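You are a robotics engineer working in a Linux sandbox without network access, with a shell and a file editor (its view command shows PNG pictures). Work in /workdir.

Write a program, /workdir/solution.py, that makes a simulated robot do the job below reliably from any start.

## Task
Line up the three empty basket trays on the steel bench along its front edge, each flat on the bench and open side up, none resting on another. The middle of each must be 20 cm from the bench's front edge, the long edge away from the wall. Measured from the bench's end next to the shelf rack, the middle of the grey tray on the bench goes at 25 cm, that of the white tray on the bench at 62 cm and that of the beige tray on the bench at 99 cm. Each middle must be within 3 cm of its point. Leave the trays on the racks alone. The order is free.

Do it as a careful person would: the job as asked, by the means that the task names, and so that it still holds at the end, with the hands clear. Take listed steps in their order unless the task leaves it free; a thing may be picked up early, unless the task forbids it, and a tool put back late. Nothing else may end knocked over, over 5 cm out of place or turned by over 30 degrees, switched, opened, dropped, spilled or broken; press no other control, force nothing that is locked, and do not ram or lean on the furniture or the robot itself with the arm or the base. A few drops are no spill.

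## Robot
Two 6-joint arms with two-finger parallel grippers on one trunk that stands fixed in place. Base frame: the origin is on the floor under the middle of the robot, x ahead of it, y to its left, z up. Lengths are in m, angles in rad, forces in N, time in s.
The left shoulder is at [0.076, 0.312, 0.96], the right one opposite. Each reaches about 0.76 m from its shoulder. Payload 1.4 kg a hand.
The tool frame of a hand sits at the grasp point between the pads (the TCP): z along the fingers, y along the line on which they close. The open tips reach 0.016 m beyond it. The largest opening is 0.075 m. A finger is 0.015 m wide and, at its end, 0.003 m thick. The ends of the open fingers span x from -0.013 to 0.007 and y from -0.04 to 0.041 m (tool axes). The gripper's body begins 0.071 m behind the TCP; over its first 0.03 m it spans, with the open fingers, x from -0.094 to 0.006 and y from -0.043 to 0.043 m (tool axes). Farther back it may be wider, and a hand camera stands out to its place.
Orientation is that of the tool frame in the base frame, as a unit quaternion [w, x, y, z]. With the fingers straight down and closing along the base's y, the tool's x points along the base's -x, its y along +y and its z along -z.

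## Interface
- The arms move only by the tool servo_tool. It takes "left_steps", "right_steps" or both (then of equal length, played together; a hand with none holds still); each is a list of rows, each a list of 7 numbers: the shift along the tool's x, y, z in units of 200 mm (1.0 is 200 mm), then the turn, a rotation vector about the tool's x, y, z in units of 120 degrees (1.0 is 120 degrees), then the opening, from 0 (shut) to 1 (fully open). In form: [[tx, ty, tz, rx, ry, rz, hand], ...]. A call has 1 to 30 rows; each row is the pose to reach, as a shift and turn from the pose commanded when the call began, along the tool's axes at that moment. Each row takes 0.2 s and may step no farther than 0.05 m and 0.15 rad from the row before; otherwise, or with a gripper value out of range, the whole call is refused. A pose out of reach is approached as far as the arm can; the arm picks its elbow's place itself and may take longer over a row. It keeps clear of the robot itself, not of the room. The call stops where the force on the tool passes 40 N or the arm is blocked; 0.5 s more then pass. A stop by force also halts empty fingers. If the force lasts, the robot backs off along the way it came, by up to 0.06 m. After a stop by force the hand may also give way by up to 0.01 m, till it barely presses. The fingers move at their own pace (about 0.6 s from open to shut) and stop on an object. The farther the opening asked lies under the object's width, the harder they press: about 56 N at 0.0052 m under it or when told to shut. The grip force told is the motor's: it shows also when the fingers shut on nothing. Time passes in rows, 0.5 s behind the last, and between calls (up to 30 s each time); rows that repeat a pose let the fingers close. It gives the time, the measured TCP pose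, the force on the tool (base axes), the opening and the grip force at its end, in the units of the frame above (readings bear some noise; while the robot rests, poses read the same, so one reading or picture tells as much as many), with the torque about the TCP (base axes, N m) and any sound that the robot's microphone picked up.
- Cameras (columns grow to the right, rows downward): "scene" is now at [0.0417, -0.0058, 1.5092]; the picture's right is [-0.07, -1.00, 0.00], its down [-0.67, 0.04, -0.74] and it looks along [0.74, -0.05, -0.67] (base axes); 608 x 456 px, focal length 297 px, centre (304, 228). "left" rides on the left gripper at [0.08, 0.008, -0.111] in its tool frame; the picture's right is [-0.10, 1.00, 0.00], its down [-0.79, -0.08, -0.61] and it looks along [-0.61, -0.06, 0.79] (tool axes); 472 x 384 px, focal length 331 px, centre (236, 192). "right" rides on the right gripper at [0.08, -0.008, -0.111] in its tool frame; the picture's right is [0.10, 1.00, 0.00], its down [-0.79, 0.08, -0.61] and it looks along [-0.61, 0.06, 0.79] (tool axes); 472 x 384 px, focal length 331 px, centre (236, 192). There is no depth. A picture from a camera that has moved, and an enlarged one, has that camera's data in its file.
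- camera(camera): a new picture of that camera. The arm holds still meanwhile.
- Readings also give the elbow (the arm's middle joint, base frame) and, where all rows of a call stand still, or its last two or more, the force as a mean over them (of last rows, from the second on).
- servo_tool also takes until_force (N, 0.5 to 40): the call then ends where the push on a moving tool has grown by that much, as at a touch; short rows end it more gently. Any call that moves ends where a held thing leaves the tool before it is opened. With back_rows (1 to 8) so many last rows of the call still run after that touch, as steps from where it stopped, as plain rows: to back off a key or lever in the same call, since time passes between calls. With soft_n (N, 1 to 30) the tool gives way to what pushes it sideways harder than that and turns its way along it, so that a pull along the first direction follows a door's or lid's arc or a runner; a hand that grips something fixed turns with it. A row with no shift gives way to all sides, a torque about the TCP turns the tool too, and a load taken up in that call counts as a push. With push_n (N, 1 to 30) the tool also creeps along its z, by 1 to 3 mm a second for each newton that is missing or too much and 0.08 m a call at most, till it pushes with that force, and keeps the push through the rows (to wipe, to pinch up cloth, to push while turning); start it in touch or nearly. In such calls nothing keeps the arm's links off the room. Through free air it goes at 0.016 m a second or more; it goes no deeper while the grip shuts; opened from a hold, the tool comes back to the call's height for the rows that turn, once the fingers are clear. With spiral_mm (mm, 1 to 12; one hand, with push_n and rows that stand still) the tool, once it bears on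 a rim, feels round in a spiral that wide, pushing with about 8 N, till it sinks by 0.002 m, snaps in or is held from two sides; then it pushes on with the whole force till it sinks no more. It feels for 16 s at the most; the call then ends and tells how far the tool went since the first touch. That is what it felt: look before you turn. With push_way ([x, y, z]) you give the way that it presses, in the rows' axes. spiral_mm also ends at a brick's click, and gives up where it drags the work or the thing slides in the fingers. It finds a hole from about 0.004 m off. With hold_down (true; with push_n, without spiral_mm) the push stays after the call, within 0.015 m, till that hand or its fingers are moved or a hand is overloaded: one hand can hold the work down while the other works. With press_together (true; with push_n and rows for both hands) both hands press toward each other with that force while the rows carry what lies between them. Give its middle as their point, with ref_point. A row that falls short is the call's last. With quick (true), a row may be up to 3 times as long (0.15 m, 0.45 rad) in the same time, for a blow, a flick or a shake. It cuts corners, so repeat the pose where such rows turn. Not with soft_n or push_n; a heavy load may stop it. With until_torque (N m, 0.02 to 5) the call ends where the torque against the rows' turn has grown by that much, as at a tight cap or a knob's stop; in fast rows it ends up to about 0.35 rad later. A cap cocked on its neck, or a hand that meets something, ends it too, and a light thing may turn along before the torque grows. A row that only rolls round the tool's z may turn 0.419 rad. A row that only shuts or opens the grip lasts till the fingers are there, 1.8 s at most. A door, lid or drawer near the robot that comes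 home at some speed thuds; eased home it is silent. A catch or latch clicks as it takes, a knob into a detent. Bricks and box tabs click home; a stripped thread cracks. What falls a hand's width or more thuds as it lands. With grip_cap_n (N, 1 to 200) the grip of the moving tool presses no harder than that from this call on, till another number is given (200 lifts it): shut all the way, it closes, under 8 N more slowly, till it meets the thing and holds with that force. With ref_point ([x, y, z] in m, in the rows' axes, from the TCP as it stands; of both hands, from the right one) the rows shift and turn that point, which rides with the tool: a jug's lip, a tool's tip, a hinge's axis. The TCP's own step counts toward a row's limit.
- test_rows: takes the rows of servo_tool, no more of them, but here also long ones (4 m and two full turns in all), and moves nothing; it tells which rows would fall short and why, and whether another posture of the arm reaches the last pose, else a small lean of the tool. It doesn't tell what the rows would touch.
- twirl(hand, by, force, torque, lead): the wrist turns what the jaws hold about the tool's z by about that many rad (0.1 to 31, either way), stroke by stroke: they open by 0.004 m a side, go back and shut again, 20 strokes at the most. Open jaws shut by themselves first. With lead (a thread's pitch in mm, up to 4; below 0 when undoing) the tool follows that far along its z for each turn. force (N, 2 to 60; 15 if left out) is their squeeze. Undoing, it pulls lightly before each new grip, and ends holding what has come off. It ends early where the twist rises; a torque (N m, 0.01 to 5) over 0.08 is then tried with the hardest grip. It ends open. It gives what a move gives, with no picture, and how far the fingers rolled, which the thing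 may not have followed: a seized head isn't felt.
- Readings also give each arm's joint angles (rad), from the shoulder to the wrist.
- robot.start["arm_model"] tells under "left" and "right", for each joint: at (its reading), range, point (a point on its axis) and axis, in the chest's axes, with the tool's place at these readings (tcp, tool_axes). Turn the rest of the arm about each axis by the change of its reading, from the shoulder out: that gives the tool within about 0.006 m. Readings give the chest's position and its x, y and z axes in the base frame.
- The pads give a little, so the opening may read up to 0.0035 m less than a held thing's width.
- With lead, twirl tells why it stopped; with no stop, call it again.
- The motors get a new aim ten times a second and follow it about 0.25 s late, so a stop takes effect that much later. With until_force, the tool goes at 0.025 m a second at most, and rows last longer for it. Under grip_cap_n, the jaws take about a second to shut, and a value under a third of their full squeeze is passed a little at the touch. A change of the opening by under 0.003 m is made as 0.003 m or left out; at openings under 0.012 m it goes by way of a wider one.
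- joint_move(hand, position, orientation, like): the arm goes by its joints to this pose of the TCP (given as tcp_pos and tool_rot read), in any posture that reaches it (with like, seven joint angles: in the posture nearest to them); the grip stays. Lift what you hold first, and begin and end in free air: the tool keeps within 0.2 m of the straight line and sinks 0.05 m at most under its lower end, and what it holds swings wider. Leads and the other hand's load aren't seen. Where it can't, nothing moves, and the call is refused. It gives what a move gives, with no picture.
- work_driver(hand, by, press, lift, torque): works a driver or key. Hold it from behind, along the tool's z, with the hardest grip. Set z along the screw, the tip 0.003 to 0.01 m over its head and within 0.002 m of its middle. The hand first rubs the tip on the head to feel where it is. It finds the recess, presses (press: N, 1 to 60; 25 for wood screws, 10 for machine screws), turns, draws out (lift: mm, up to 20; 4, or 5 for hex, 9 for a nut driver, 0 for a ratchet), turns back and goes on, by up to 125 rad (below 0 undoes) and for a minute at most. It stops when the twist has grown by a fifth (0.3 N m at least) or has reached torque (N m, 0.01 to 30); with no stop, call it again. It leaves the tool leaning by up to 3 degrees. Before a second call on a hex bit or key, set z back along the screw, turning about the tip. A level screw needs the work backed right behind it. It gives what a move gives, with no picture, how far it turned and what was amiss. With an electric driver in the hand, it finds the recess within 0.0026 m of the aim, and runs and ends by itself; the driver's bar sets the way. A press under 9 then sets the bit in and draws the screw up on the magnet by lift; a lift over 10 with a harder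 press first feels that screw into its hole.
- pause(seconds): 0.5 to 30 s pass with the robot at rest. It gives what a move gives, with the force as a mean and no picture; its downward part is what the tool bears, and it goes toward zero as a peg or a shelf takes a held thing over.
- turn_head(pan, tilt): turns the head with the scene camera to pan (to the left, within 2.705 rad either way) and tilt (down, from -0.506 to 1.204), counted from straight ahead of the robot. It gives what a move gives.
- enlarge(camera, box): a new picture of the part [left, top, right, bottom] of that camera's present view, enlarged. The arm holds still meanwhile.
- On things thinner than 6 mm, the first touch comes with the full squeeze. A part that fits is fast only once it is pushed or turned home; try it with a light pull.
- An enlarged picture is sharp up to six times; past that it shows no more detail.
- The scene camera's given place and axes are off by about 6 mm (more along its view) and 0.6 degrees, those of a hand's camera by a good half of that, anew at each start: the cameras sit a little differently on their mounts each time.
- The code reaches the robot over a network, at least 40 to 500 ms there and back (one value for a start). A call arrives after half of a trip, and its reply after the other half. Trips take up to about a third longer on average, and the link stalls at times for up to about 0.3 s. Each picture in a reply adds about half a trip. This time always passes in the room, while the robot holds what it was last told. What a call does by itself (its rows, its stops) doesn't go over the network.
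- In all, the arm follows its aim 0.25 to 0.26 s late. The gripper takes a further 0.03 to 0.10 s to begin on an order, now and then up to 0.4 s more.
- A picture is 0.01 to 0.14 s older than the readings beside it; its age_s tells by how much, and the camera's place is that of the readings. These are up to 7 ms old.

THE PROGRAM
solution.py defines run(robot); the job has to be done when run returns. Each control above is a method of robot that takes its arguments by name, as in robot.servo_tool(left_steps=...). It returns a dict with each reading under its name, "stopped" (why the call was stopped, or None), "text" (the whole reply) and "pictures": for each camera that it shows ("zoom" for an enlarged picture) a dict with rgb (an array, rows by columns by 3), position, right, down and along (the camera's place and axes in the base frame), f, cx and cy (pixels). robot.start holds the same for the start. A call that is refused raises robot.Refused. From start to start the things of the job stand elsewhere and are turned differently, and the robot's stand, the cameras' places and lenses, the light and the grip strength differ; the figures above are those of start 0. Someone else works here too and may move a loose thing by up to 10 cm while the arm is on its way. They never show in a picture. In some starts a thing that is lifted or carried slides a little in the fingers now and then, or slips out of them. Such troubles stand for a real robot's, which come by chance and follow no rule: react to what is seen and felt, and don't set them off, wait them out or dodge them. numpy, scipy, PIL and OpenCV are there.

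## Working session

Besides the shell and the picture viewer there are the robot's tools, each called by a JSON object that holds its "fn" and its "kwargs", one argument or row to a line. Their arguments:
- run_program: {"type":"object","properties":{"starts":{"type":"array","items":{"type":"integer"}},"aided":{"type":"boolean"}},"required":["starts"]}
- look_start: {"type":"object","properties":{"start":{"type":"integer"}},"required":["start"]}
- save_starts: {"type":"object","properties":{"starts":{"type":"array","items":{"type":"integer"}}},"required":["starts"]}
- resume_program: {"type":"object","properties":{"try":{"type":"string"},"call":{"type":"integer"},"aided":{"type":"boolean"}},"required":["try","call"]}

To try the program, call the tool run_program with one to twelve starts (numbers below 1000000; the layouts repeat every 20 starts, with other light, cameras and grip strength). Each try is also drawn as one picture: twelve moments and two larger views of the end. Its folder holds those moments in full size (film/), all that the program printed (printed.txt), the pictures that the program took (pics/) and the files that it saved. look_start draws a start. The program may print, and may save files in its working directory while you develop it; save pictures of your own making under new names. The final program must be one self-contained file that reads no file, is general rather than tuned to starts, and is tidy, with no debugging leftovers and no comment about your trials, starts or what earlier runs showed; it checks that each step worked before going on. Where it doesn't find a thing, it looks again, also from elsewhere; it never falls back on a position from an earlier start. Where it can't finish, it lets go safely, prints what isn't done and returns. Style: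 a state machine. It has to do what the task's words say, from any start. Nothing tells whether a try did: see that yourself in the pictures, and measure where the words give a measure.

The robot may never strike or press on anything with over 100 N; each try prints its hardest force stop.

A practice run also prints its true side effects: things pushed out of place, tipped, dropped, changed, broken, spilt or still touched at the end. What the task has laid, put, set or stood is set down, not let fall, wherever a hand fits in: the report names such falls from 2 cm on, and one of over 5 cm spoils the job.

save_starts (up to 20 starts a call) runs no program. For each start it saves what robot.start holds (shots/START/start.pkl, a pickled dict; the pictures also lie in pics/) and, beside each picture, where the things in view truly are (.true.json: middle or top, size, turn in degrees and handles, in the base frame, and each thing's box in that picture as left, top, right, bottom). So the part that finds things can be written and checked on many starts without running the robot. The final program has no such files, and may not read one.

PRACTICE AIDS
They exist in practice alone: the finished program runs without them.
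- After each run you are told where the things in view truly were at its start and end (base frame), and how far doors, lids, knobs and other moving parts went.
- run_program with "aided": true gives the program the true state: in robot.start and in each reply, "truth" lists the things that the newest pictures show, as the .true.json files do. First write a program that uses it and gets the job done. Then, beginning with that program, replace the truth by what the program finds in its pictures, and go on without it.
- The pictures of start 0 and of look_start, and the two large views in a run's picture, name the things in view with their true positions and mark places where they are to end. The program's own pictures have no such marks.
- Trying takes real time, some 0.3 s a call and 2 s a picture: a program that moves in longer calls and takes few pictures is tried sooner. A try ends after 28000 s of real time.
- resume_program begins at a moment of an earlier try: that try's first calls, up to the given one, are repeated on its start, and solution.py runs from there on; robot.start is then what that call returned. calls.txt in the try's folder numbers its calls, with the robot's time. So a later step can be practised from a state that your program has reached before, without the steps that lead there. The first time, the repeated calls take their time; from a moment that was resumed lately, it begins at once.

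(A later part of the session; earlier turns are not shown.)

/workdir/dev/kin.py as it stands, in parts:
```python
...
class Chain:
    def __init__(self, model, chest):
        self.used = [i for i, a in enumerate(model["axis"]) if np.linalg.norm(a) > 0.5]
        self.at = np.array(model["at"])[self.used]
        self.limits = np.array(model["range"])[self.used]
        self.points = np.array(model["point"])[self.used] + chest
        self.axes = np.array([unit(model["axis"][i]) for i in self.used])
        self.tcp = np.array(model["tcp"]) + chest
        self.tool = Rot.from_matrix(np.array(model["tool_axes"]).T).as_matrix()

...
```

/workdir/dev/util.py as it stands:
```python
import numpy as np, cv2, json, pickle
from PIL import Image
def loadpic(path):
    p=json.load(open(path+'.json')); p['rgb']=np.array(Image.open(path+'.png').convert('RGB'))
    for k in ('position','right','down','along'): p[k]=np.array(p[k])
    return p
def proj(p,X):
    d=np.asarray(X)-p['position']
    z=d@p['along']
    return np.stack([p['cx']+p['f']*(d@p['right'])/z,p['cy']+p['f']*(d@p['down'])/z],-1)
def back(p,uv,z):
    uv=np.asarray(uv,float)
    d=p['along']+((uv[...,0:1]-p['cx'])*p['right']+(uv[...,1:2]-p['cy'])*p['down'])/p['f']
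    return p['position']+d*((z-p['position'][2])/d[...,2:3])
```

{"fn": "run_program", "kwargs": {
  "starts": [0,9],
  "aided": true
}}

```text
start 0: the program ran to its end; ended at 106 s after 47 calls; force stops 0; side effects: none; picture: runs/004_start0/film.png
truly, at the start (base frame, m): basket tray middle [0.576, 0.53, 0.978], turned 5.0 degrees; stocking bench top top [0.773, -0.127, 0.94], turned -90.0 degrees; basket tray middle [0.573, -0.341, 0.978], turned -5.0 degrees; basket tray middle [0.626, 0.084, 0.978], turned 0.0 degrees
truly, at the end (base frame, m): basket tray middle [0.532, 0.487, 0.978], turned 4.0 degrees; stocking bench top top [0.773, -0.127, 0.94], turned -90.0 degrees; basket tray middle [0.537, -0.272, 0.978], turned 0.0 degrees; basket tray middle [0.533, 0.11, 0.978], turned 2.0 degrees
truly, parts that move: top drawer unit drawer slides from 0 (shut) to 465 (open) mm: 0 at the start, 0 to 0 on the way, 0 at the end
left 0 -1 12 0 goal [0.523 0.473 0.94 ] p0 [0.403 0.515 0.998] p1 [0.349 0.473 0.998]
  hover [0.576, 0.53, 0.978] 5.0 0 [0.94, 1.016] tcp [0.383 0.514 1.083] F [-3.9, -4.0, -3.6] gap 0.06 0.1
  down [0.576, 0.53, 0.978] 5.0 0 [0.94, 1.016] tcp [0.403 0.514 0.993] F [1.6, 1.6, 0.7] gap 0.06 0.0
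  shut [0.581, 0.534, 0.98] 6.0 1 [0.94, 1.02] tcp [0.411 0.516 0.996] F [2.1, 3.2, 0.2] gap 0.0023 55.9
  slid [0.533, 0.487, 0.982] 4.0 1 [0.939, 1.024] tcp [0.363 0.476 0.999] F [4.0, 2.7, 1.8] gap 0.0021 56.2
  open [0.532, 0.487, 0.978] 4.0 0 [0.94, 1.016] tcp [0.354 0.472 0.996] F [1.1, 1.4, 0.5] gap 0.0446 0.1
left 0 1 12 -10 goal [0.523 0.103 0.94 ] p0 [0.452 0.084 0.998] p1 [0.349 0.103 0.998]
  hover [0.626, 0.084, 0.978] 0.0 0 [0.94, 1.016] tcp [0.429 0.099 1.073] F [2.3, -1.3, 1.2] gap 0.0596 0.0
  down [0.626, 0.084, 0.978] 0.0 0 [0.94, 1.016] tcp [0.453 0.084 0.996] F [0.7, -1.4, 0.7] gap 0.0596 0.1
  shut [0.631, 0.09, 0.979] 2.0 0 [0.94, 1.018] tcp [0.46  0.083 0.998] F [2.9, -1.8, 2.4] gap 0.0018 56.0
  slid [0.533, 0.11, 0.98] 2.0 1 [0.94, 1.02] tcp [0.361 0.101 1.   ] F [5.5, -2.5, 1.1] gap 0.0018 56.1
  open [0.533, 0.11, 0.978] 2.0 0 [0.94, 1.016] tcp [0.355 0.102 0.998] F [2.8, -2.6, 1.4] gap 0.0453 0.0
right 0 1 12 0 goal [ 0.523 -0.267  0.94 ] p0 [ 0.4   -0.326  0.998] p1 [ 0.349 -0.267  0.998]
  hover [0.573, -0.341, 0.978] -5.0 0 [0.94, 1.016] tcp [ 0.384 -0.327  1.079] F [-4.8, 0.3, -4.1] gap 0.06 0.0
  down [0.573, -0.341, 0.978] -5.0 0 [0.94, 1.016] tcp [ 0.399 -0.325  1.001] F [0.1, -2.0, 1.6] gap 0.06 0.0
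  shut [0.584, -0.34, 0.981] -4.0 1 [0.94, 1.023] tcp [ 0.412 -0.326  1.006] F [0.3, -1.3, 1.9] gap 0.0018 55.7
  slid [0.537, -0.272, 0.981] 0.0 1 [0.939, 1.023] tcp [ 0.365 -0.268  1.008] F [3.7, -2.2, 1.9] gap 0.0018 55.5
  open [0.537, -0.272, 0.978] 0.0 0 [0.94, 1.016] tcp [ 0.353 -0.267  1.003] F [0.6, -0.4, 0.0] gap 0.0446 0.0

start 9: the program ran to its end; ended at 91 s after 47 calls; force stops 0; side effects: none; picture: runs/004_start9/film.png
truly, at the start (base frame, m): basket tray middle [0.629, 0.372, 0.978], turned 5.0 degrees; stocking bench top top [0.823, -0.177, 0.94], turned -90.0 degrees; basket tray middle [0.662, -0.367, 0.978], turned -5.0 degrees; basket tray middle [0.674, 0.037, 0.978], turned 0.0 degrees; top drawer unit drawer middle [0.625, 0.22, 0.753], slid to 0.0 (shut 0.0, open 0.465)
truly, at the end (base frame, m): basket tray middle [0.585, 0.416, 0.978], turned -1.0 degrees; stocking bench top top [0.823, -0.177, 0.94], turned -90.0 degrees; basket tray middle [0.589, -0.331, 0.978], turned -4.0 degrees; basket tray middle [0.586, 0.045, 0.978], turned -1.0 degrees
truly, parts that move: top drawer unit drawer slides from 0 (shut) to 465 (open) mm: 0 at the start, 0 to 0 on the way, 0 at the end
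left 0 1 12 0 goal [0.573 0.423 0.94 ] p0 [0.456 0.357 0.998] p1 [0.399 0.423 0.998]
  hover [0.629, 0.372, 0.978] 5.0 0 [0.94, 1.016] tcp [0.438 0.355 1.081] F [-3.9, 0.9, -3.3] gap 0.0599 0.0
  down [0.629, 0.372, 0.978] 5.0 0 [0.94, 1.016] tcp [0.457 0.356 1.001] F [-1.7, -0.1, 0.8] gap 0.0599 0.1
  shut [0.632, 0.371, 0.978] 5.0 0 [0.94, 1.016] tcp [0.457 0.356 1.001] F [-0.5, -0.2, 0.2] gap 0.0017 53.8
  slid [0.585, 0.416, 0.978] -1.0 0 [0.94, 1.016] tcp [0.409 0.42  1.   ] F [5.8, -1.4, 3.5] gap 0.0014 54.3
  open [0.585, 0.416, 0.978] -1.0 0 [0.94, 1.016] tcp [0.404 0.421 0.997] F [-0.2, -0.4, 0.5] gap 0.0454 0.1
left 0 1 12 -20 goal [0.573 0.053 0.94 ] p0 [0.5   0.037 0.998] p1 [0.399 0.053 0.998]
  hover [0.674, 0.037, 0.978] 0.0 0 [0.94, 1.016] tcp [0.487 0.07  1.078] F [3.2, -1.8, 4.1] gap 0.0605 0.1
['left hand out of reach, approached as far as the arm can: row 4 (row 4: joint 4 at its end (1 is at the shoulder); short by 0.005 m and 0.017 rad)']
  down [0.674, 0.037, 0.978] 0.0 0 [0.94, 1.016] tcp [0.5   0.038 0.995] F [-0.6, 1.4, 1.3] gap 0.0605 0.1
  shut [0.684, 0.036, 0.979] 0.0 0 [0.94, 1.018] tcp [0.51  0.036 0.998] F [4.7, -1.7, 3.0] gap 0.002 53.8
  slid [0.587, 0.045, 0.979] -1.0 1 [0.94, 1.019] tcp [0.414 0.049 0.999] F [6.2, -2.8, 2.2] gap 0.002 54.2
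  open [0.586, 0.045, 0.978] -1.0 0 [0.94, 1.016] tcp [0.405 0.05  0.995] F [2.5, -1.1, 1.2] gap 0.0451 0.2
right 0 1 12 0 goal [ 0.573 -0.317  0.94 ] p0 [ 0.489 -0.352  0.998] p1 [ 0.399 -0.317  0.998]
  hover [0.662, -0.367, 0.978] -5.0 0 [0.94, 1.016] tcp [ 0.472 -0.354  1.081] F [-5.2, 0.1, -4.1] gap 0.0599 0.0
  down [0.662, -0.367, 0.978] -5.0 0 [0.94, 1.016] tcp [ 0.489 -0.352  0.997] F [-7.1, 0.6, -2.3] gap 0.0599 0.0
  shut [0.677, -0.373, 0.981] -6.0 1 [0.939, 1.023] tcp [ 0.503 -0.354  1.004] F [-0.1, -1.1, 1.1] gap 0.0022 54.5
  slid [0.591, -0.331, 0.983] -4.0 2 [0.939, 1.027] tcp [ 0.416 -0.321  1.008] F [4.5, -1.2, 3.3] gap 0.0022 53.7
  open [0.589, -0.331, 0.978] -4.0 0 [0.94, 1.016] tcp [ 0.403 -0.318  1.004] F [1.2, -1.5, 1.4] gap 0.0451 0.0
```

```bash
cd /workdir; python3 - <<'EOF'
import pickle,numpy as np
from PIL import Image
from scipy.spatial.transform import Rotation as Rot
im=Image.new('RGB',(1368,1026))
log=pickle.load(open(f'runs/004_start9/log.pkl','rb'))
for j in range(3):
    for i,k in enumerate((0,1,3)):
        im.paste(Image.fromarray(log[j*5+k][1]['pictures']['zoom']['rgb']).resize((456,342),Image.LANCZOS),(i*456,j*342))
im.save('pics/a.png')
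for s in (0,9):
  log=pickle.load(open(f'runs/004_start{s}/log.pkl','rb'))
  for j,h in enumerate(('left','left','right')):
    o=[]
    for k in range(1,5):
        q=log[j*5+k][2][h+'_tool_rot']; z=Rot.from_quat([*q[1:],q[0]]).as_matrix()[:,2]
        o.append(round(float(np.degrees(np.arctan2(z[0],-z[2]))),1))
    print(s,j,o)
EOF
```

```text
0 0 [11.4, 13.8, 14.0, 11.9]
0 1 [11.5, 13.4, 13.2, 11.7]
0 2 [12.0, 15.1, 15.4, 12.6]
9 0 [12.4, 12.3, 13.4, 12.3]
9 1 [11.5, 14.2, 14.3, 12.0]
9 2 [11.4, 15.6, 15.1, 12.0]
```

View /workdir/pics/a.png

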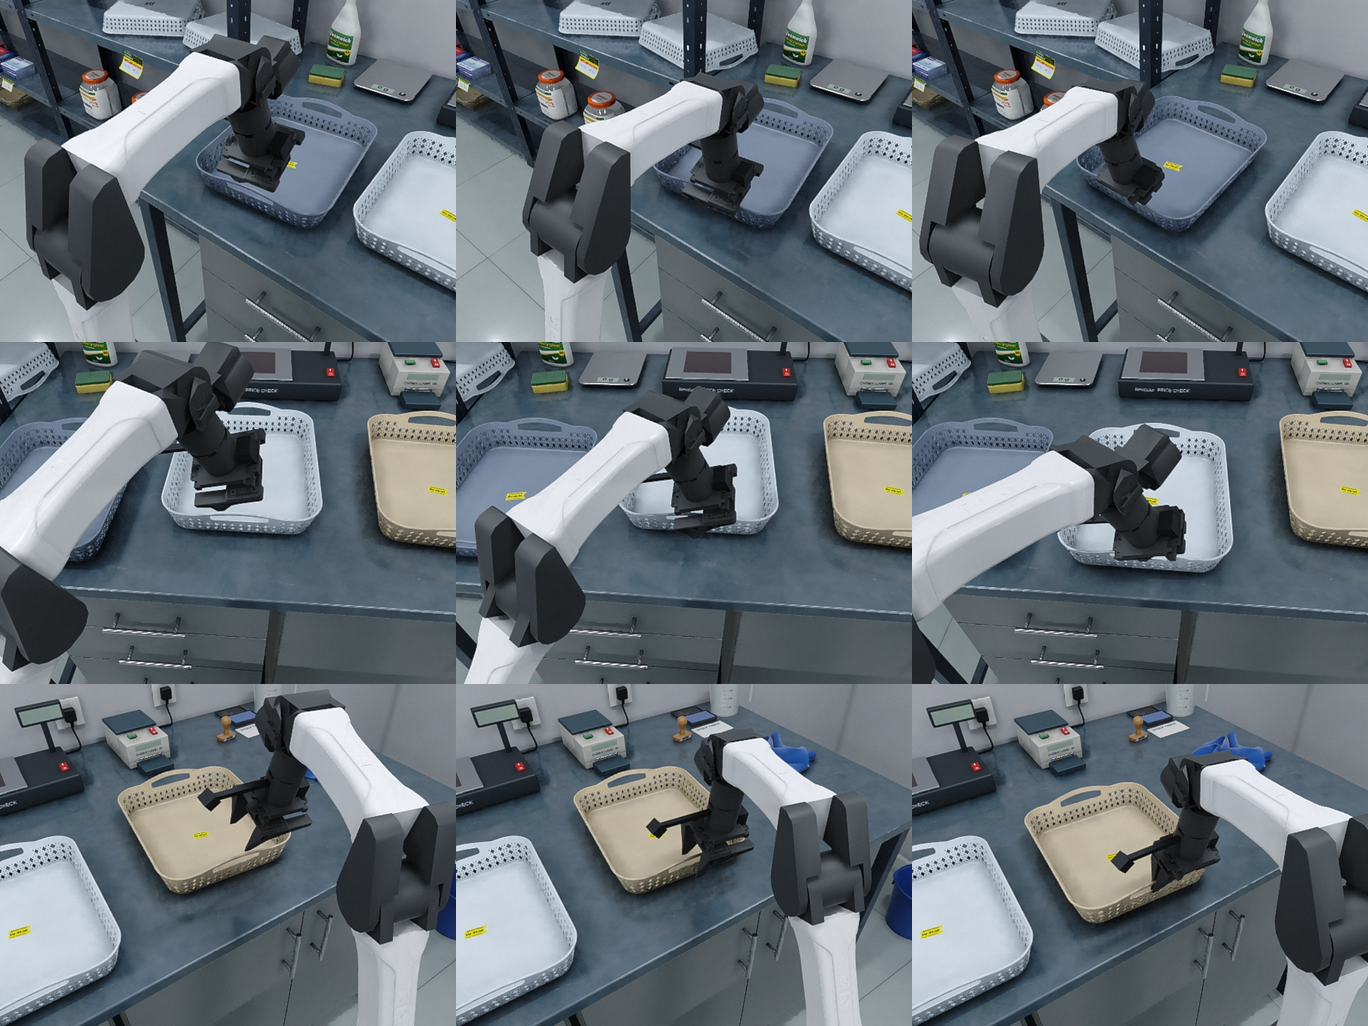

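```bash
cd /workdir; cat > dev/front.py <<'EOF'
import sys; sys.path.insert(0,'dev')
from util import *
from scipy.spatial.transform import Rotation as Rot
def cam(p,e):
    A=np.column_stack([p['right'],p['down'],p['along']])
    B=A@Rot.from_rotvec(e[3:]).as_matrix()
    return dict(p,position=p['position']+A@e[:3],right=B[:,0],down=B[:,1],along=B[:,2])
m,E=pickle.load(open('dev/model.pkl','rb'))
S=[0,1,2,3,6,9,10,15,18,19]
rows=[]
np.set_printoptions(linewidth=220)
print('x-xf', np.arange(12,-27,-2))
for i,s in enumerate(S):
    log=pickle.load(open(f'runs/003_start{s}/log.pkl','rb'))
    b=[t for t in log[0][1]['truth'] if 'bench' in t['name']][0]['top']
    x0,y0=b[0]-0.448,b[1]+0.845
    X,Y=np.meshgrid(x0+0.03-np.arange(90)*0.001,y0+0.05-np.arange(1300)*0.001,indexing='ij')
    out=np.zeros((90,1300,3),np.uint8)
    Z=[r['pictures']['zoom'] for n,r in log if n=='zoom']
    for p in (Z[0],Z[2],Z[1]):
        uv=proj(cam(p,E[i]),np.stack([X,Y,0*X+0.94],-1)).astype(np.float32)-0.5
        a=cv2.remap(p['rgb'],uv[...,0],uv[...,1],cv2.INTER_CUBIC)
        ok=(uv[...,0]>0)&(uv[...,0]<607)&(uv[...,1]>0)&(uv[...,1]<455)
        out[ok]=a[ok]
    print(s,np.median(out.mean(2)[18:58:2,100:900],1).astype(int))
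    out=np.clip(out*1.5,0,255).astype(np.uint8); out[30,::50]=(255,0,0)
    rows.append(out)
Image.fromarray(np.vstack(rows)).save('pics/a.png')
EOF
python3 dev/front.py
```

```text
x-xf [ 12  10   8   6   4   2   0  -2  -4  -6  -8 -10 -12 -14 -16 -18 -20 -22 -24 -26]
0 [ 93  93  93  93  93  93  94  94  86 126 118  57  54  55  54  55  47  82  76  76]
1 [ 93  93  93  93  93  93  94  94  91 135 122  69  71  71  71  71  72  90  84  84]
2 [ 91  91  91  91  91  91  92  92  88 118 130  70  61  62  61  61  58  87  88  87]
3 [ 77  77  77  78  77  78  78  78  77 109  90  42  52  51  52  51  55  66  64  64]
6 [116 116 116 116 116 116 117 115 124 153 116  69  71  71  72  73  72  80  81  80]
9 [ 95  95  94  94  94  95  95  94 123 135  88  63  65  65  65  65  63  76  80  80]
10 [ 80  80  80  80  80  80  80  80  74 112 113  54  54  54  54  54  50  78  72  72]
15 [ 87  87  87  87  87  87  87  87  84 118 108  56  56  56  56  56  56  74  65  66]
18 [113 113 113 113 113 114 114 113 114 149 115  57  63  61  61  60  62  90  85  86]
19 [ 82  81  82  82  82  82  82  82  81 112 107  61  50  52  53  53  52  54  70  63]
```

View /workdir/pics/a.png

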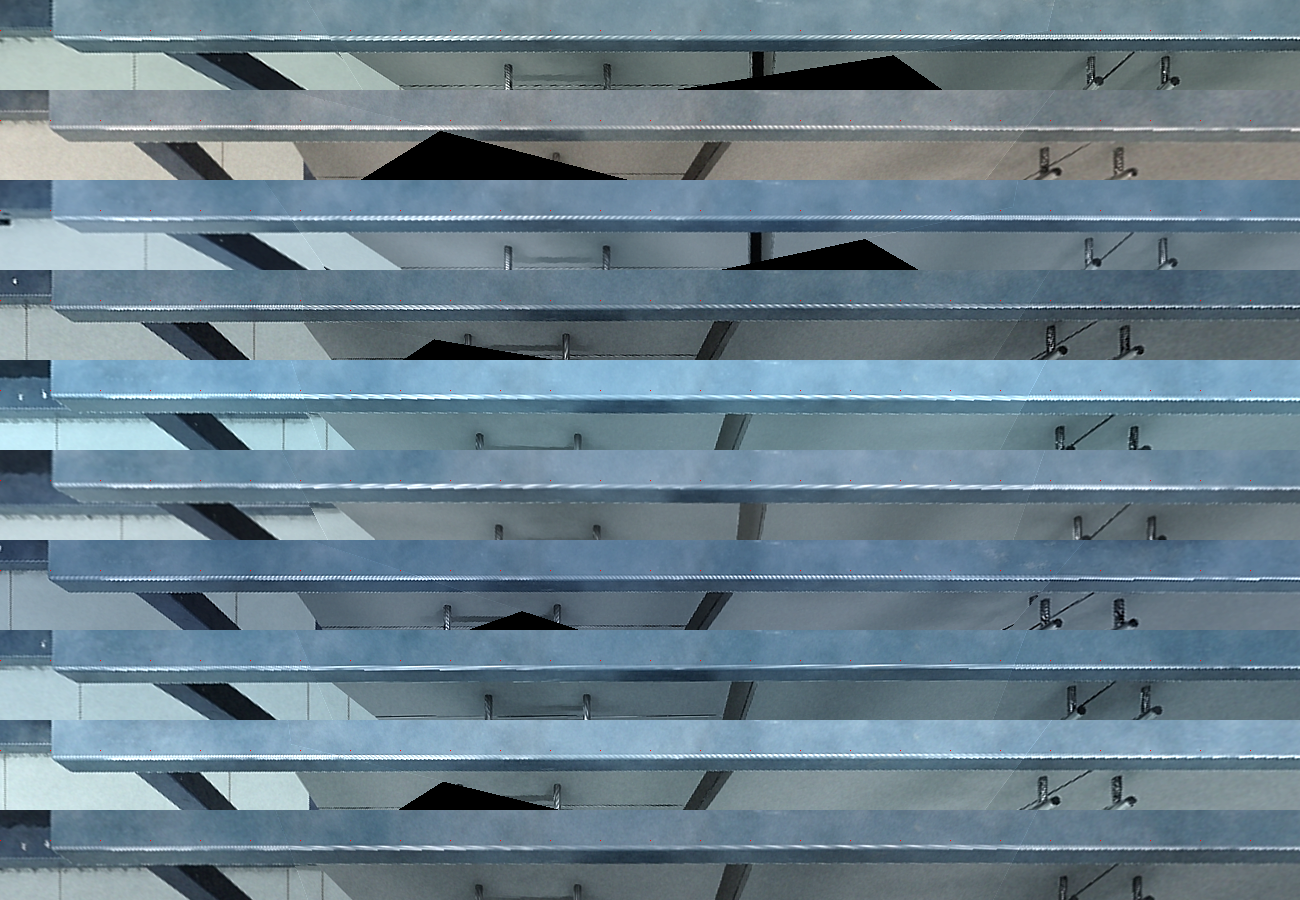

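```bash
cd /workdir; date; cat > solution.py <<'EOF'
"""Lines up three basket trays along the front edge of a steel bench.

The head camera finds the trays by their rims and the bench by its edges. Each
tray is pinched by its near wall and slid over the bench to its place, watched
all the way, and at the end all three are measured again with the hands clear.

A tray's pose is [x, y, z, roll, pitch, yaw] of the middle of its underside.
"""
import itertools
from collections import namedtuple
from enum import Enum, auto

import cv2
import numpy as np
from scipy.optimize import least_squares
from scipy.spatial.transform import Rotation

# The task.
FROM_FRONT = 0.20
FROM_END = {"grey": 0.25, "white": 0.62, "beige": 0.99}
ALLOWED_MISS = 0.03

# The things. The bench's height is a first guess, refined from the pictures.
BENCH_HEIGHT = 0.94
BEVEL = 0.004
TRAY_HALF = np.array([0.1792, 0.1489])
TRAY_CORNER = 0.0518
RIM_HEIGHT = 0.0573
HANDLE_HALF, HANDLE_RISE, HANDLE_FLARE = 0.0757, 0.014, 0.0038
WALL_SLOPE = np.radians(16)

# Looking.
CLOSE_FOCAL = 430
OVERVIEWS = [(0.0, 0.8), (0.5, 0.8), (-0.5, 0.8), (0.2, 0.6), (-0.2, 1.0)]
WORKSPACE = np.array([[0.3, -0.9], [0.95, 0.9]])
MOUNT_SPREAD = np.array([0.004] * 3 + [0.008] * 3)

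# Moving.
PARK = np.array([-1.45, -0.15, 1.75, 1.25, 1.57, 0.0])
OPEN, SHUT, FULL_GAP = 1.0, 0.0, 0.075
HOVER, HOVER_LEAN = 0.085, 0.15
JOINT_MARGIN = 0.06
CLEARANCE = 0.012
MAX_APPROACHES = 16
UP = np.array([0.0, 0.0, 1.0])


# ---------------------------------------------------------------- geometry

def turn(vector):
    return Rotation.from_rotvec(vector).as_matrix()


def turn_between(first, second):
    return Rotation.from_matrix(second @ first.T).as_rotvec()


def attitude(pose):
    return Rotation.from_euler("xyz", pose[3:]).as_matrix()


def place(points, pose):
    """Takes points from a tray's frame to the base frame."""
    return points @ attitude(pose).T + pose[:3]


def resting(x, y, top, yaw):
    """A tray flat on the bench; its two ends are alike, so yaw stays within a half turn."""
    return np.array([x, y, top, 0.0, 0.0, (yaw + np.pi / 2) % np.pi - np.pi / 2])


def distance(first, second):
    return np.hypot(*(first[:2] - second[:2]))


def rim_outline(count=128):
    """Even points round the rim from the middle of the near wall, and their outward normals."""
    arcs = []
    for quarter, signs in enumerate([(-1, -1), (1, -1), (1, 1), (-1, 1)]):
        angles = np.pi * (1 + (quarter + np.linspace(0, 1, 24)) / 2)
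        arcs.append((TRAY_HALF - TRAY_CORNER) * signs
                    + TRAY_CORNER * np.c_[np.cos(angles), np.sin(angles)])
    line = np.vstack([[-TRAY_HALF[0], 0], *arcs, [-TRAY_HALF[0], 0]])
    along = np.r_[0, np.cumsum(np.linalg.norm(np.diff(line, axis=0), axis=1))]
    at = np.arange(count) * along[-1] / count
    x, y = (np.interp(at, along, values) for values in line.T)
    normals = np.c_[np.roll(y, -1) - np.roll(y, 1), np.roll(x, 1) - np.roll(x, -1), 0 * x]
    normals /= np.linalg.norm(normals, axis=1, keepdims=True)
    handle = np.maximum(0, 1 - (y / HANDLE_HALF) ** 2)
    points = np.c_[x + np.sign(x) * HANDLE_FLARE * handle, y, RIM_HEIGHT + HANDLE_RISE * handle]
    return points, normals


RIM, RIM_NORMALS = rim_outline()
FOOT = (RIM - 0.015 * RIM_NORMALS) * [1, 1, 0]


def gap_to(points, pose):
    """The least level distance from the points to a tray's outline, negative inside it."""
    beyond = np.abs((points - pose[:3]) @ attitude(pose))[:, :2] - (TRAY_HALF - TRAY_CORNER)
    outside = np.linalg.norm(np.maximum(beyond, 0), axis=1)
    return (outside + np.minimum(beyond.max(axis=1), 0)).min() - TRAY_CORNER


def route_is_clear(start, end, others):
    """Whether a tray slid straight from start to end keeps off the other trays."""
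    for other in others:
        gaps = [gap_to(place(RIM, start + share * (end - start)), other)
                for share in np.linspace(0, 1, 9)]
        if min(gaps) < min(CLEARANCE, gaps[0] - 0.003):
            return False
    return True


# ---------------------------------------------------------------- pictures

class View:
    """A picture of the head camera, corrected for the error of the camera's mount."""

    def __init__(self, picture, mount, arm_balls=()):
        self.rgb = np.asarray(picture["rgb"], np.float32)
        self.focal = picture["f"]
        self.centre = np.array([picture["cx"], picture["cy"]]) - 0.5
        self.told_position = np.array(picture["position"])
        self.told_axes = np.column_stack([picture[k] for k in ("right", "down", "along")])
        self.remount(mount)
        self.shade = cv2.GaussianBlur(np.log(self.rgb.mean(axis=2) + 10), (0, 0), 0.7)
        self.clear = np.ones(self.shade.shape, np.float32)
        for middle, radius in arm_balls:
            depth = (middle - self.position) @ self.axes[:, 2]
            if depth > 2 * radius:
                size = self.focal * radius * np.linalg.norm(middle - self.position) / depth ** 2
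                cv2.circle(self.clear, self.pixel(middle).tolist(), int(size), 0, -1)

    def remount(self, mount):
        self.position = self.told_position + self.told_axes @ mount[:3]
        self.axes = self.told_axes @ turn(mount[3:])

    def project(self, points):
        local = (points - self.position) @ self.axes
        return self.centre + self.focal * local[..., :2] / np.maximum(local[..., 2:], 0.02)

    def pixel(self, points):
        return np.round(self.project(points)).astype(np.int32)

    @staticmethod
    def sample(image, pixels):
        grid = pixels.reshape(len(pixels), -1, 2).astype(np.float32)
        values = cv2.remap(image, grid, None, cv2.INTER_LINEAR)
        return values.reshape(pixels.shape[:-1] + image.shape[2:])

    def shows(self, points):
        """Which of the points lie in the picture and are not behind an arm."""
        return self.sample(self.clear, self.project(points)) > 0.99

    def bare(self, points, trays):
        """Which of the points are in sight and not behind a tray either."""
        clear = self.clear.copy()
        for pose in trays:
            body = np.vstack([RIM + 0.008 * RIM_NORMALS, FOOT + 0.015 * RIM_NORMALS])
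            cv2.fillConvexPoly(clear, cv2.convexHull(self.pixel(place(body, pose))), 0)
        return self.sample(clear, self.project(points)) > 0.99


def level_grid(xs, ys, z):
    return np.stack(np.broadcast_arrays(xs[:, None], ys[None, :], z), axis=-1)


def shrunk(mask, size):
    return cv2.erode(mask.astype(np.uint8), np.ones((size, size), np.uint8), borderValue=0) > 0


# ---------------------------------------------------------------- finding the trays

Edges = namedtuple("Edges", "index pixels normals")
Sighting = namedtuple("Sighting", "pose support in_sight")


def rim_candidates(view, top, low, high, count):
    """The likeliest poses of a tray with its middle between low and high, seen from above."""
    cell, border, ways = 0.004, 60, 24
    xs, ys = (np.arange(a - border * cell, b + border * cell, cell) for a, b in zip(low, high))
    grid = level_grid(xs, ys, top + RIM_HEIGHT)
    shade = view.sample(view.shade, view.project(grid))
    seen = shrunk(view.shows(grid), 5).astype(np.float32)
    rows, columns = np.mgrid[-6:7, -6:7]
    darkening = []
    for angle in np.arange(ways) * 2 * np.pi / ways:
        across = rows * np.cos(angle) + columns * np.sin(angle)
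        along = columns * np.cos(angle) - rows * np.sin(angle)
        kernel = -across * np.exp(-across ** 2 / 1.6 - along ** 2 / 14)
        step = cv2.filter2D(shade, -1, 2 * kernel / np.abs(kernel).sum())
        darkening.append(cv2.dilate(np.clip(step / 0.12, 0, 1), np.ones((3, 3))) * seen)

    plain = np.flatnonzero(RIM[:, 2] < RIM_HEIGHT + 0.002)[::2]
    height, width = len(xs) - 2 * border, len(ys) - 2 * border
    best, best_yaw = np.zeros((2, height, width), np.float32)
    for yaw in np.radians(np.arange(-90, 90, 3)):
        offsets = np.round(RIM[plain] @ turn(yaw * UP).T / cell).astype(int) + border
        facing = np.arctan2(RIM_NORMALS[plain, 1], RIM_NORMALS[plain, 0]) + yaw
        total, visible = np.zeros((2, height, width), np.float32)
        for (i, j, _), way in zip(offsets, np.round(facing * ways / (2 * np.pi)).astype(int)):
            total += darkening[way % ways][i:i + height, j:j + width]
            visible += seen[i:i + height, j:j + width]
        score = total / (visible + 0.2 * len(plain))
        best_yaw[score > best] = yaw
        best = np.maximum(best, score)

    poses = []
    for _ in range(count):
        i, j = np.unravel_index(best.argmax(), best.shape)
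        poses.append(resting(xs[i + border], ys[j + border], top, best_yaw[i, j]))
        best[max(0, i - 5):i + 6, max(0, j - 5):j + 6] = 0
    return poses


def rim_edges(view, pose, reach):
    """The light-to-dark steps within reach pixels of where a tray's rim is expected."""
    points = place(RIM, pose)
    pixels = view.project(points)
    tangents = np.roll(pixels, -1, axis=0) - np.roll(pixels, 1, axis=0)
    tangents /= np.linalg.norm(tangents, axis=1, keepdims=True) + 1e-9
    normals = np.c_[-tangents[:, 1], tangents[:, 0]]
    offsets = np.arange(-reach - 0.5, reach + 0.51, 0.25)
    probes = pixels[:, None] + normals[:, None] * offsets[:, None]
    shade = np.mean([view.sample(view.shade, probes + side * tangents[:, None])
                     for side in (-2, -1, 0, 1, 2)], axis=0)
    steps, offsets = shade[:, :-4] - shade[:, 4:], offsets[2:-2]
    merit = np.minimum(steps, 0.12) * np.exp(-0.7 * (offsets / reach) ** 2) + 0.15 * steps
    merit[:, 1:-1][(steps[:, 1:-1] < steps[:, :-2]) | (steps[:, 1:-1] < steps[:, 2:])] = 0
    choice = merit[:, 1:-1].argmax(axis=1) + 1
    clear = (view.sample(view.clear, probes) > 0.99).all(axis=1)
    index = np.flatnonzero(clear & (merit[np.arange(len(RIM)), choice] > 0.02))
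    return Edges(index, (pixels + normals * offsets[choice, None])[index], normals[index])


def edge_errors(view, pose, edges):
    return np.sum((view.project(place(RIM[edges.index], pose)) - edges.pixels) * edges.normals, 1)


def fit_rim(view, guess):
    """Fits a tray to the picture; it may be a little raised or tilted, as when it is held."""
    pose = guess
    stiffness = np.array([0, 0, 100, 15, 15, 0])
    for reach in np.array([9, 6, 4, 3, 2.5]) * max(0.7, view.focal / 500):
        edges = rim_edges(view, pose, reach)
        if len(edges.index) < 20:
            return Sighting(guess, 0.0, view.shows(place(RIM, guess)).mean())
        firm = stiffness * (4 if reach > 4 else 1)
        pose = least_squares(lambda p: np.r_[edge_errors(view, p, edges), (p - guess) * firm],
                             pose, loss="cauchy", f_scale=reach / 4, x_scale=0.01, max_nfev=12).x
    visible = view.shows(place(RIM, pose))
    edges = rim_edges(view, pose, 4)
    hits = np.sum(np.abs(edge_errors(view, pose, edges)) < 1.0)
    return Sighting(pose, hits / max(visible.sum(), 1), visible.mean())


def is_tray(sighting):
    return sighting.support > 0.68 and sighting.in_sight > 0.35


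def find_trays(view, top, low, high, count):
    """The trays in a part of the bench, the best supported first."""
    fits = [fit_rim(view, guess) for guess in rim_candidates(view, top, low, high, count)]
    found = []
    for sighting in sorted(filter(is_tray, fits), key=lambda s: -s.support * (1 + s.in_sight)):
        if all(distance(sighting.pose, other.pose) > 0.2 for other in found):
            found.append(sighting)
    return found


def track_tray(view, top, last):
    """Finds a tray at or near the place where it was last seen or is expected."""
    found = find_trays(view, top, last[:2] - 0.13, last[:2] + 0.13, 3)
    return found[0] if found else None


def calibrate(views, sightings, mount, top, trays):
    """Fits the camera's mount, the bench's height and the resting trays to all the views.

    sightings holds (view, number of the tray, pose as fitted in that view alone).
    """
    def unpack(values):
        return values[:6], values[6], [resting(x, y, values[6], yaw)
                                       for x, y, yaw in values[7:].reshape(-1, 3)]

    def errors(values):
        mount, top, poses = unpack(values)
        for view in views:
            view.remount(mount)
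        return np.concatenate([edge_errors(view, poses[k], edges) for view, k, edges in measured]
                              + [mount / MOUNT_SPREAD, [(top - BENCH_HEIGHT) / 0.005]])

    values = np.r_[mount, top, np.ravel([pose[[0, 1, 5]] for pose in trays])]
    measured = [(view, k, rim_edges(view, pose, 2.5)) for view, k, pose in sightings]
    for loss in ("soft_l1", "cauchy", "cauchy"):
        values = least_squares(errors, values, loss=loss, x_scale=0.01, max_nfev=30).x
        misfit = np.median(np.abs(errors(values)))
        measured = [(view, k, rim_edges(view, pose, 2.5))
                    for view in views for k, pose in enumerate(unpack(values)[2])]
    return unpack(values) if misfit < 0.7 else None


def floor_colour(view, pose):
    floor = place(level_grid(np.linspace(-0.05, 0.12, 12), np.linspace(-0.07, 0.07, 12), 0.003), pose)
    return np.median(view.sample(view.rgb, view.project(floor))[view.shows(floor)], axis=0)


def name_trays(colours):
    """Names three trays by their colours: beige is the warmest, white the lighter of the rest."""
    colours = np.array(colours)
    warmth = np.log(colours[:, 0] / colours[:, 2])
    beige = int(warmth.argmax())
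    grey, white = sorted(set(range(3)) - {beige}, key=lambda k: colours[k].sum())
    if warmth[beige] - warmth[white] < 0.08 or colours[white].sum() < 1.12 * colours[grey].sum():
        return None
    return {"grey": grey, "white": white, "beige": beige}


# ---------------------------------------------------------------- finding the bench

def front_edge(views, top, trays):
    """The bench's front edge as (heading, offset): the first long dark step in front of the trays."""
    cell = 0.002
    middles = np.array(trays)[:, :2]
    xs = np.arange(0.1, middles[:, 0].max(), cell)
    ys = np.arange(middles[:, 1].min() - 0.15, middles[:, 1].max() + 0.15, 2 * cell)
    grid = level_grid(xs, ys, top)
    steps = np.zeros(grid.shape[:2], np.float32)
    for view in views:
        shade = cv2.blur(view.sample(view.shade, view.project(grid)), (3, 1))
        step = np.roll(shade, -1, axis=0) - np.roll(shade, 1, axis=0)
        steps = np.maximum(steps, step * shrunk(view.bare(grid, trays), 5))
    points = grid[(steps > 0.1) & (steps >= cv2.dilate(steps, np.ones((5, 1))))][:, :2]

    headings = np.radians(np.arange(-20, 20, 0.25))
    bins = np.arange(0, xs[-1], cell)
    votes = np.array([np.histogram(points @ [np.cos(h), np.sin(h)], bins)[0] for h in headings])
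    votes = cv2.boxFilter(votes.astype(np.float32), -1, (3, 1), normalize=False)
    long_lines = np.argwhere(votes > max(0.4 * len(ys), 0.6 * votes.max()))
    if not len(long_lines):
        return None
    nearest = long_lines[long_lines[:, 1] >= long_lines[:, 1].max() - 4]
    i, j = max(nearest, key=lambda cell_index: votes[tuple(cell_index)])
    on_line = np.abs(points @ [np.cos(headings[i]), np.sin(headings[i])] - bins[j] - cell / 2) < 0.004
    slope, x = np.polyfit(points[on_line, 1], points[on_line, 0], 1)
    heading = -np.arctan(slope)
    return heading, x * np.cos(heading) + BEVEL


def left_end(view, top, trays, heading, front):
    """Where the bench ends on the left: the first sharp edge square to its front, past the trays."""
    cell = 0.002
    axes = turn(heading * UP)
    start = max((pose[:3] @ axes)[1] for pose in trays)
    ys = np.arange(start - 0.05, start + 0.6, cell)
    grid = level_grid(front + np.arange(0.006, 0.25, cell), ys, top) @ axes.T
    colour = cv2.GaussianBlur(np.log(view.sample(view.rgb, view.project(grid)) + 10), (3, 5), 0)
    step = np.abs(np.roll(colour, -1, axis=1) - np.roll(colour, 1, axis=1)).mean(axis=2)
    bare = shrunk(view.bare(grid, trays), 7)
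    length = bare.sum(axis=0)
    sharpness = (np.clip((step - 0.03) / 0.07, 0, 1) * bare).sum(axis=0) / np.maximum(length, 10)
    sharp = np.flatnonzero(sharpness > 0.5)
    if not len(sharp) or sharp[0] < 10 or length[sharp[0] - 10] < 3:
        return None
    near = slice(sharp[0] - 2, sharp[0] + 5)
    strength = ((np.minimum(step, 0.4) * bare).sum(axis=0) / np.maximum(length, 10))[near]
    return np.average(ys[near], weights=strength ** 3)


# ---------------------------------------------------------------- the arms

class Link:
    """The connection to the robot, with its latest readings."""

    def __init__(self, robot):
        self.robot = robot
        self.readings = dict(robot.start)

    def call(self, control, **arguments):
        reply = getattr(self.robot, control)(**arguments)
        self.readings.update(reply)
        return reply


class Arm:
    """One arm's kinematics and motions. A motion returns whether it ran without a stop."""

    def __init__(self, link, side):
        self.link, self.side = link, side
        model = link.readings["arm_model"][side]
        chest = np.array(link.readings["chest position"])
        self.used = np.linalg.norm(model["axis"], axis=1) > 0.5
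        self.zero, self.limits, self.pivots, self.axes = (
            np.array(model[key])[self.used] for key in ("at", "range", "point", "axis"))
        self.pivots += chest
        self.tcp = np.array(model["tcp"]) + chest
        self.tool = Rotation.from_matrix(np.transpose(model["tool_axes"])).as_matrix()

    def read(self, name):
        return np.array(self.link.readings[f"{self.side}_{name}"])

    def joints(self):
        return self.read("joint angles")[self.used]

    def pose(self):
        return self.read("tcp_pos"), Rotation.from_quat(np.roll(self.read("tool_rot"), -1)).as_matrix()

    def forward(self, joints):
        """The tool's position and rotation, and each joint's pivot and axis."""
        rotation, shift, pivots, axes = np.eye(3), np.zeros(3), [], []
        for pivot, axis, own in zip(self.pivots, self.axes, turn(self.axes * (joints - self.zero)[:, None])):
            pivots.append(rotation @ pivot + shift)
            axes.append(rotation @ axis)
            shift = shift + rotation @ (pivot - own @ pivot)
            rotation = rotation @ own
        return rotation @ self.tcp + shift, rotation @ self.tool, np.array(pivots), np.array(axes)

    def inverse(self, position, rotation, joints=None):
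        """Joint angles for a tool pose, well inside their limits, or None."""
        if joints is None:
            way = position - self.pivots[0]
            swing = np.arctan2(way[1], way[0]) * self.axes[0, 2]
            joints = np.array([swing, 0.4, 1.5, 1.0, 1.57, 0.0])
        low, high = self.limits[:, 0] + JOINT_MARGIN, self.limits[:, 1] - JOINT_MARGIN
        for _ in range(16):
            reached, reached_rotation, pivots, axes = self.forward(joints)
            error = np.r_[position - reached, 0.3 * turn_between(reached_rotation, rotation)]
            if np.linalg.norm(error) < 5e-4:
                return joints
            jacobian = np.vstack([np.cross(axes, reached - pivots).T, 0.3 * axes.T])
            step = np.linalg.solve(jacobian.T @ jacobian + 1e-4 * np.eye(6), jacobian.T @ error)
            joints = np.clip(joints + step / max(1, np.abs(step).max() / 0.5), low, high)
        return None

    def reaches(self, poses):
        joints = None
        for position, rotation in poses:
            joints = self.inverse(position, rotation, joints)
            if joints is None:
                return False
        return True

    def balls(self):
        """Balls that together cover the arm, the gripper and its camera."""
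        position, rotation, pivots, _ = self.forward(self.joints())

        def hand(*offset):
            return position + rotation @ offset

        rods = [(pivots[1], pivots[2], 0.06), (pivots[2], pivots[3], 0.055),
                (pivots[3], pivots[4], 0.055), (pivots[4], hand(-0.044, 0, -0.1), 0.045),
                (hand(-0.044, -0.03, -0.085), hand(-0.044, 0.03, -0.085), 0.05),
                (hand(0, 0, -0.11), hand(0.085, 0, -0.11), 0.02)]
        for side in np.array([-0.5, 0.5]) * self.read("finger_gap"):
            rods.append((hand(-0.03, side, -0.06), hand(0, side, 0), 0.02))
        return [(middle, radius) for a, b, radius in rods for middle in np.linspace(a, b, 9)]

    def follow(self, path, opening, stride, **options):
        """Runs along path(0..1), easing in and out, with no row longer than stride."""
        probes = [path(share) for share in np.linspace(0, 1, 13)]
        pace = max(max(np.linalg.norm(b[0] - a[0]) / stride,
                       np.linalg.norm(turn_between(a[1], b[1])) / (3 * stride))
                   for a, b in zip(probes, probes[1:]))
        count = max(3, int(np.ceil(12 * pace * np.pi / 2)))
        poses = [path(share) for share in (1 - np.cos(np.linspace(0, np.pi, count + 1))) / 2]
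        for first in range(0, count, 30):
            origin, axes = poses[first]
            rows = [[*((position - origin) @ axes / 0.2),
                     *(turn_between(axes, rotation) @ axes / np.radians(120)), opening]
                    for position, rotation in poses[first + 1:first + 31]]
            if not self.send(rows, **options):
                return False
        return True

    def send(self, rows, **options):
        steps = {f"{self.side}_steps": np.array(rows, float).tolist()}
        return not self.link.call("servo_tool", **steps, **options)["stopped"]

    def swing(self, joints):
        start = self.joints()
        return self.follow(lambda share: self.forward(start + share * (joints - start))[:2], OPEN, 0.044)

    def line(self, position, rotation, stride=0.02, **options):
        start, start_rotation = self.pose()
        twist = turn_between(start_rotation, rotation)
        return self.follow(
            lambda share: (start + share * (position - start), turn(share * twist) @ start_rotation),
            OPEN, stride, **options)

    def set_fingers(self, *openings):
        return self.send([[0, 0, 0, 0, 0, 0, opening] for opening in openings])

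    def parked(self):
        return np.abs(self.joints() - PARK).max() < 0.15


# ---------------------------------------------------------------- planning

Grip = namedtuple("Grip", "site flip lean cant")
Plan = namedtuple("Plan", "name arm grip start end")

# Sites count along RIM; lean tips the fingers into the tray, cant tips the hand's camera down.
GRIPS = sorted(
    itertools.starmap(Grip, itertools.product(
        (0, 4, -4, 9, -9, 14, -14), (1, -1), WALL_SLOPE + np.radians([0, 4]), np.radians([0, 12, 24, -10]))),
    key=lambda grip: 0.04 * abs(grip.site) + 6 * (grip.lean - WALL_SLOPE) + 0.5 * abs(grip.cant))


def hand_pose(tray, grip, back=0.0):
    """The tool's pose astride a tray's wall, or drawn back from there along the fingers."""
    inward = -RIM_NORMALS[grip.site]
    closing = grip.flip * inward
    upright = np.column_stack([np.cross(closing, -UP), closing, -UP])
    hinge = np.cross(inward, UP)
    rotation = turn(grip.lean * hinge) @ upright @ turn([0, -grip.cant, 0])
    position = RIM[grip.site] + 0.0095 * inward - 0.014 * UP - back * rotation[:, 2]
    rotation = turn(HOVER_LEAN * back / HOVER * hinge) @ rotation
    return place(position, tray), attitude(tray) @ rotation


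def fingers_fit(tray, grip, others):
    """Whether the open fingers keep off the other trays."""
    position, rotation = hand_pose(tray, grip)
    fingers = position + np.outer([-0.5, 0.5], FULL_GAP * rotation[:, 1])
    return all(gap_to(fingers, other) > 0.02 for other in others)


def plan_slide(name, start, end, others, arms):
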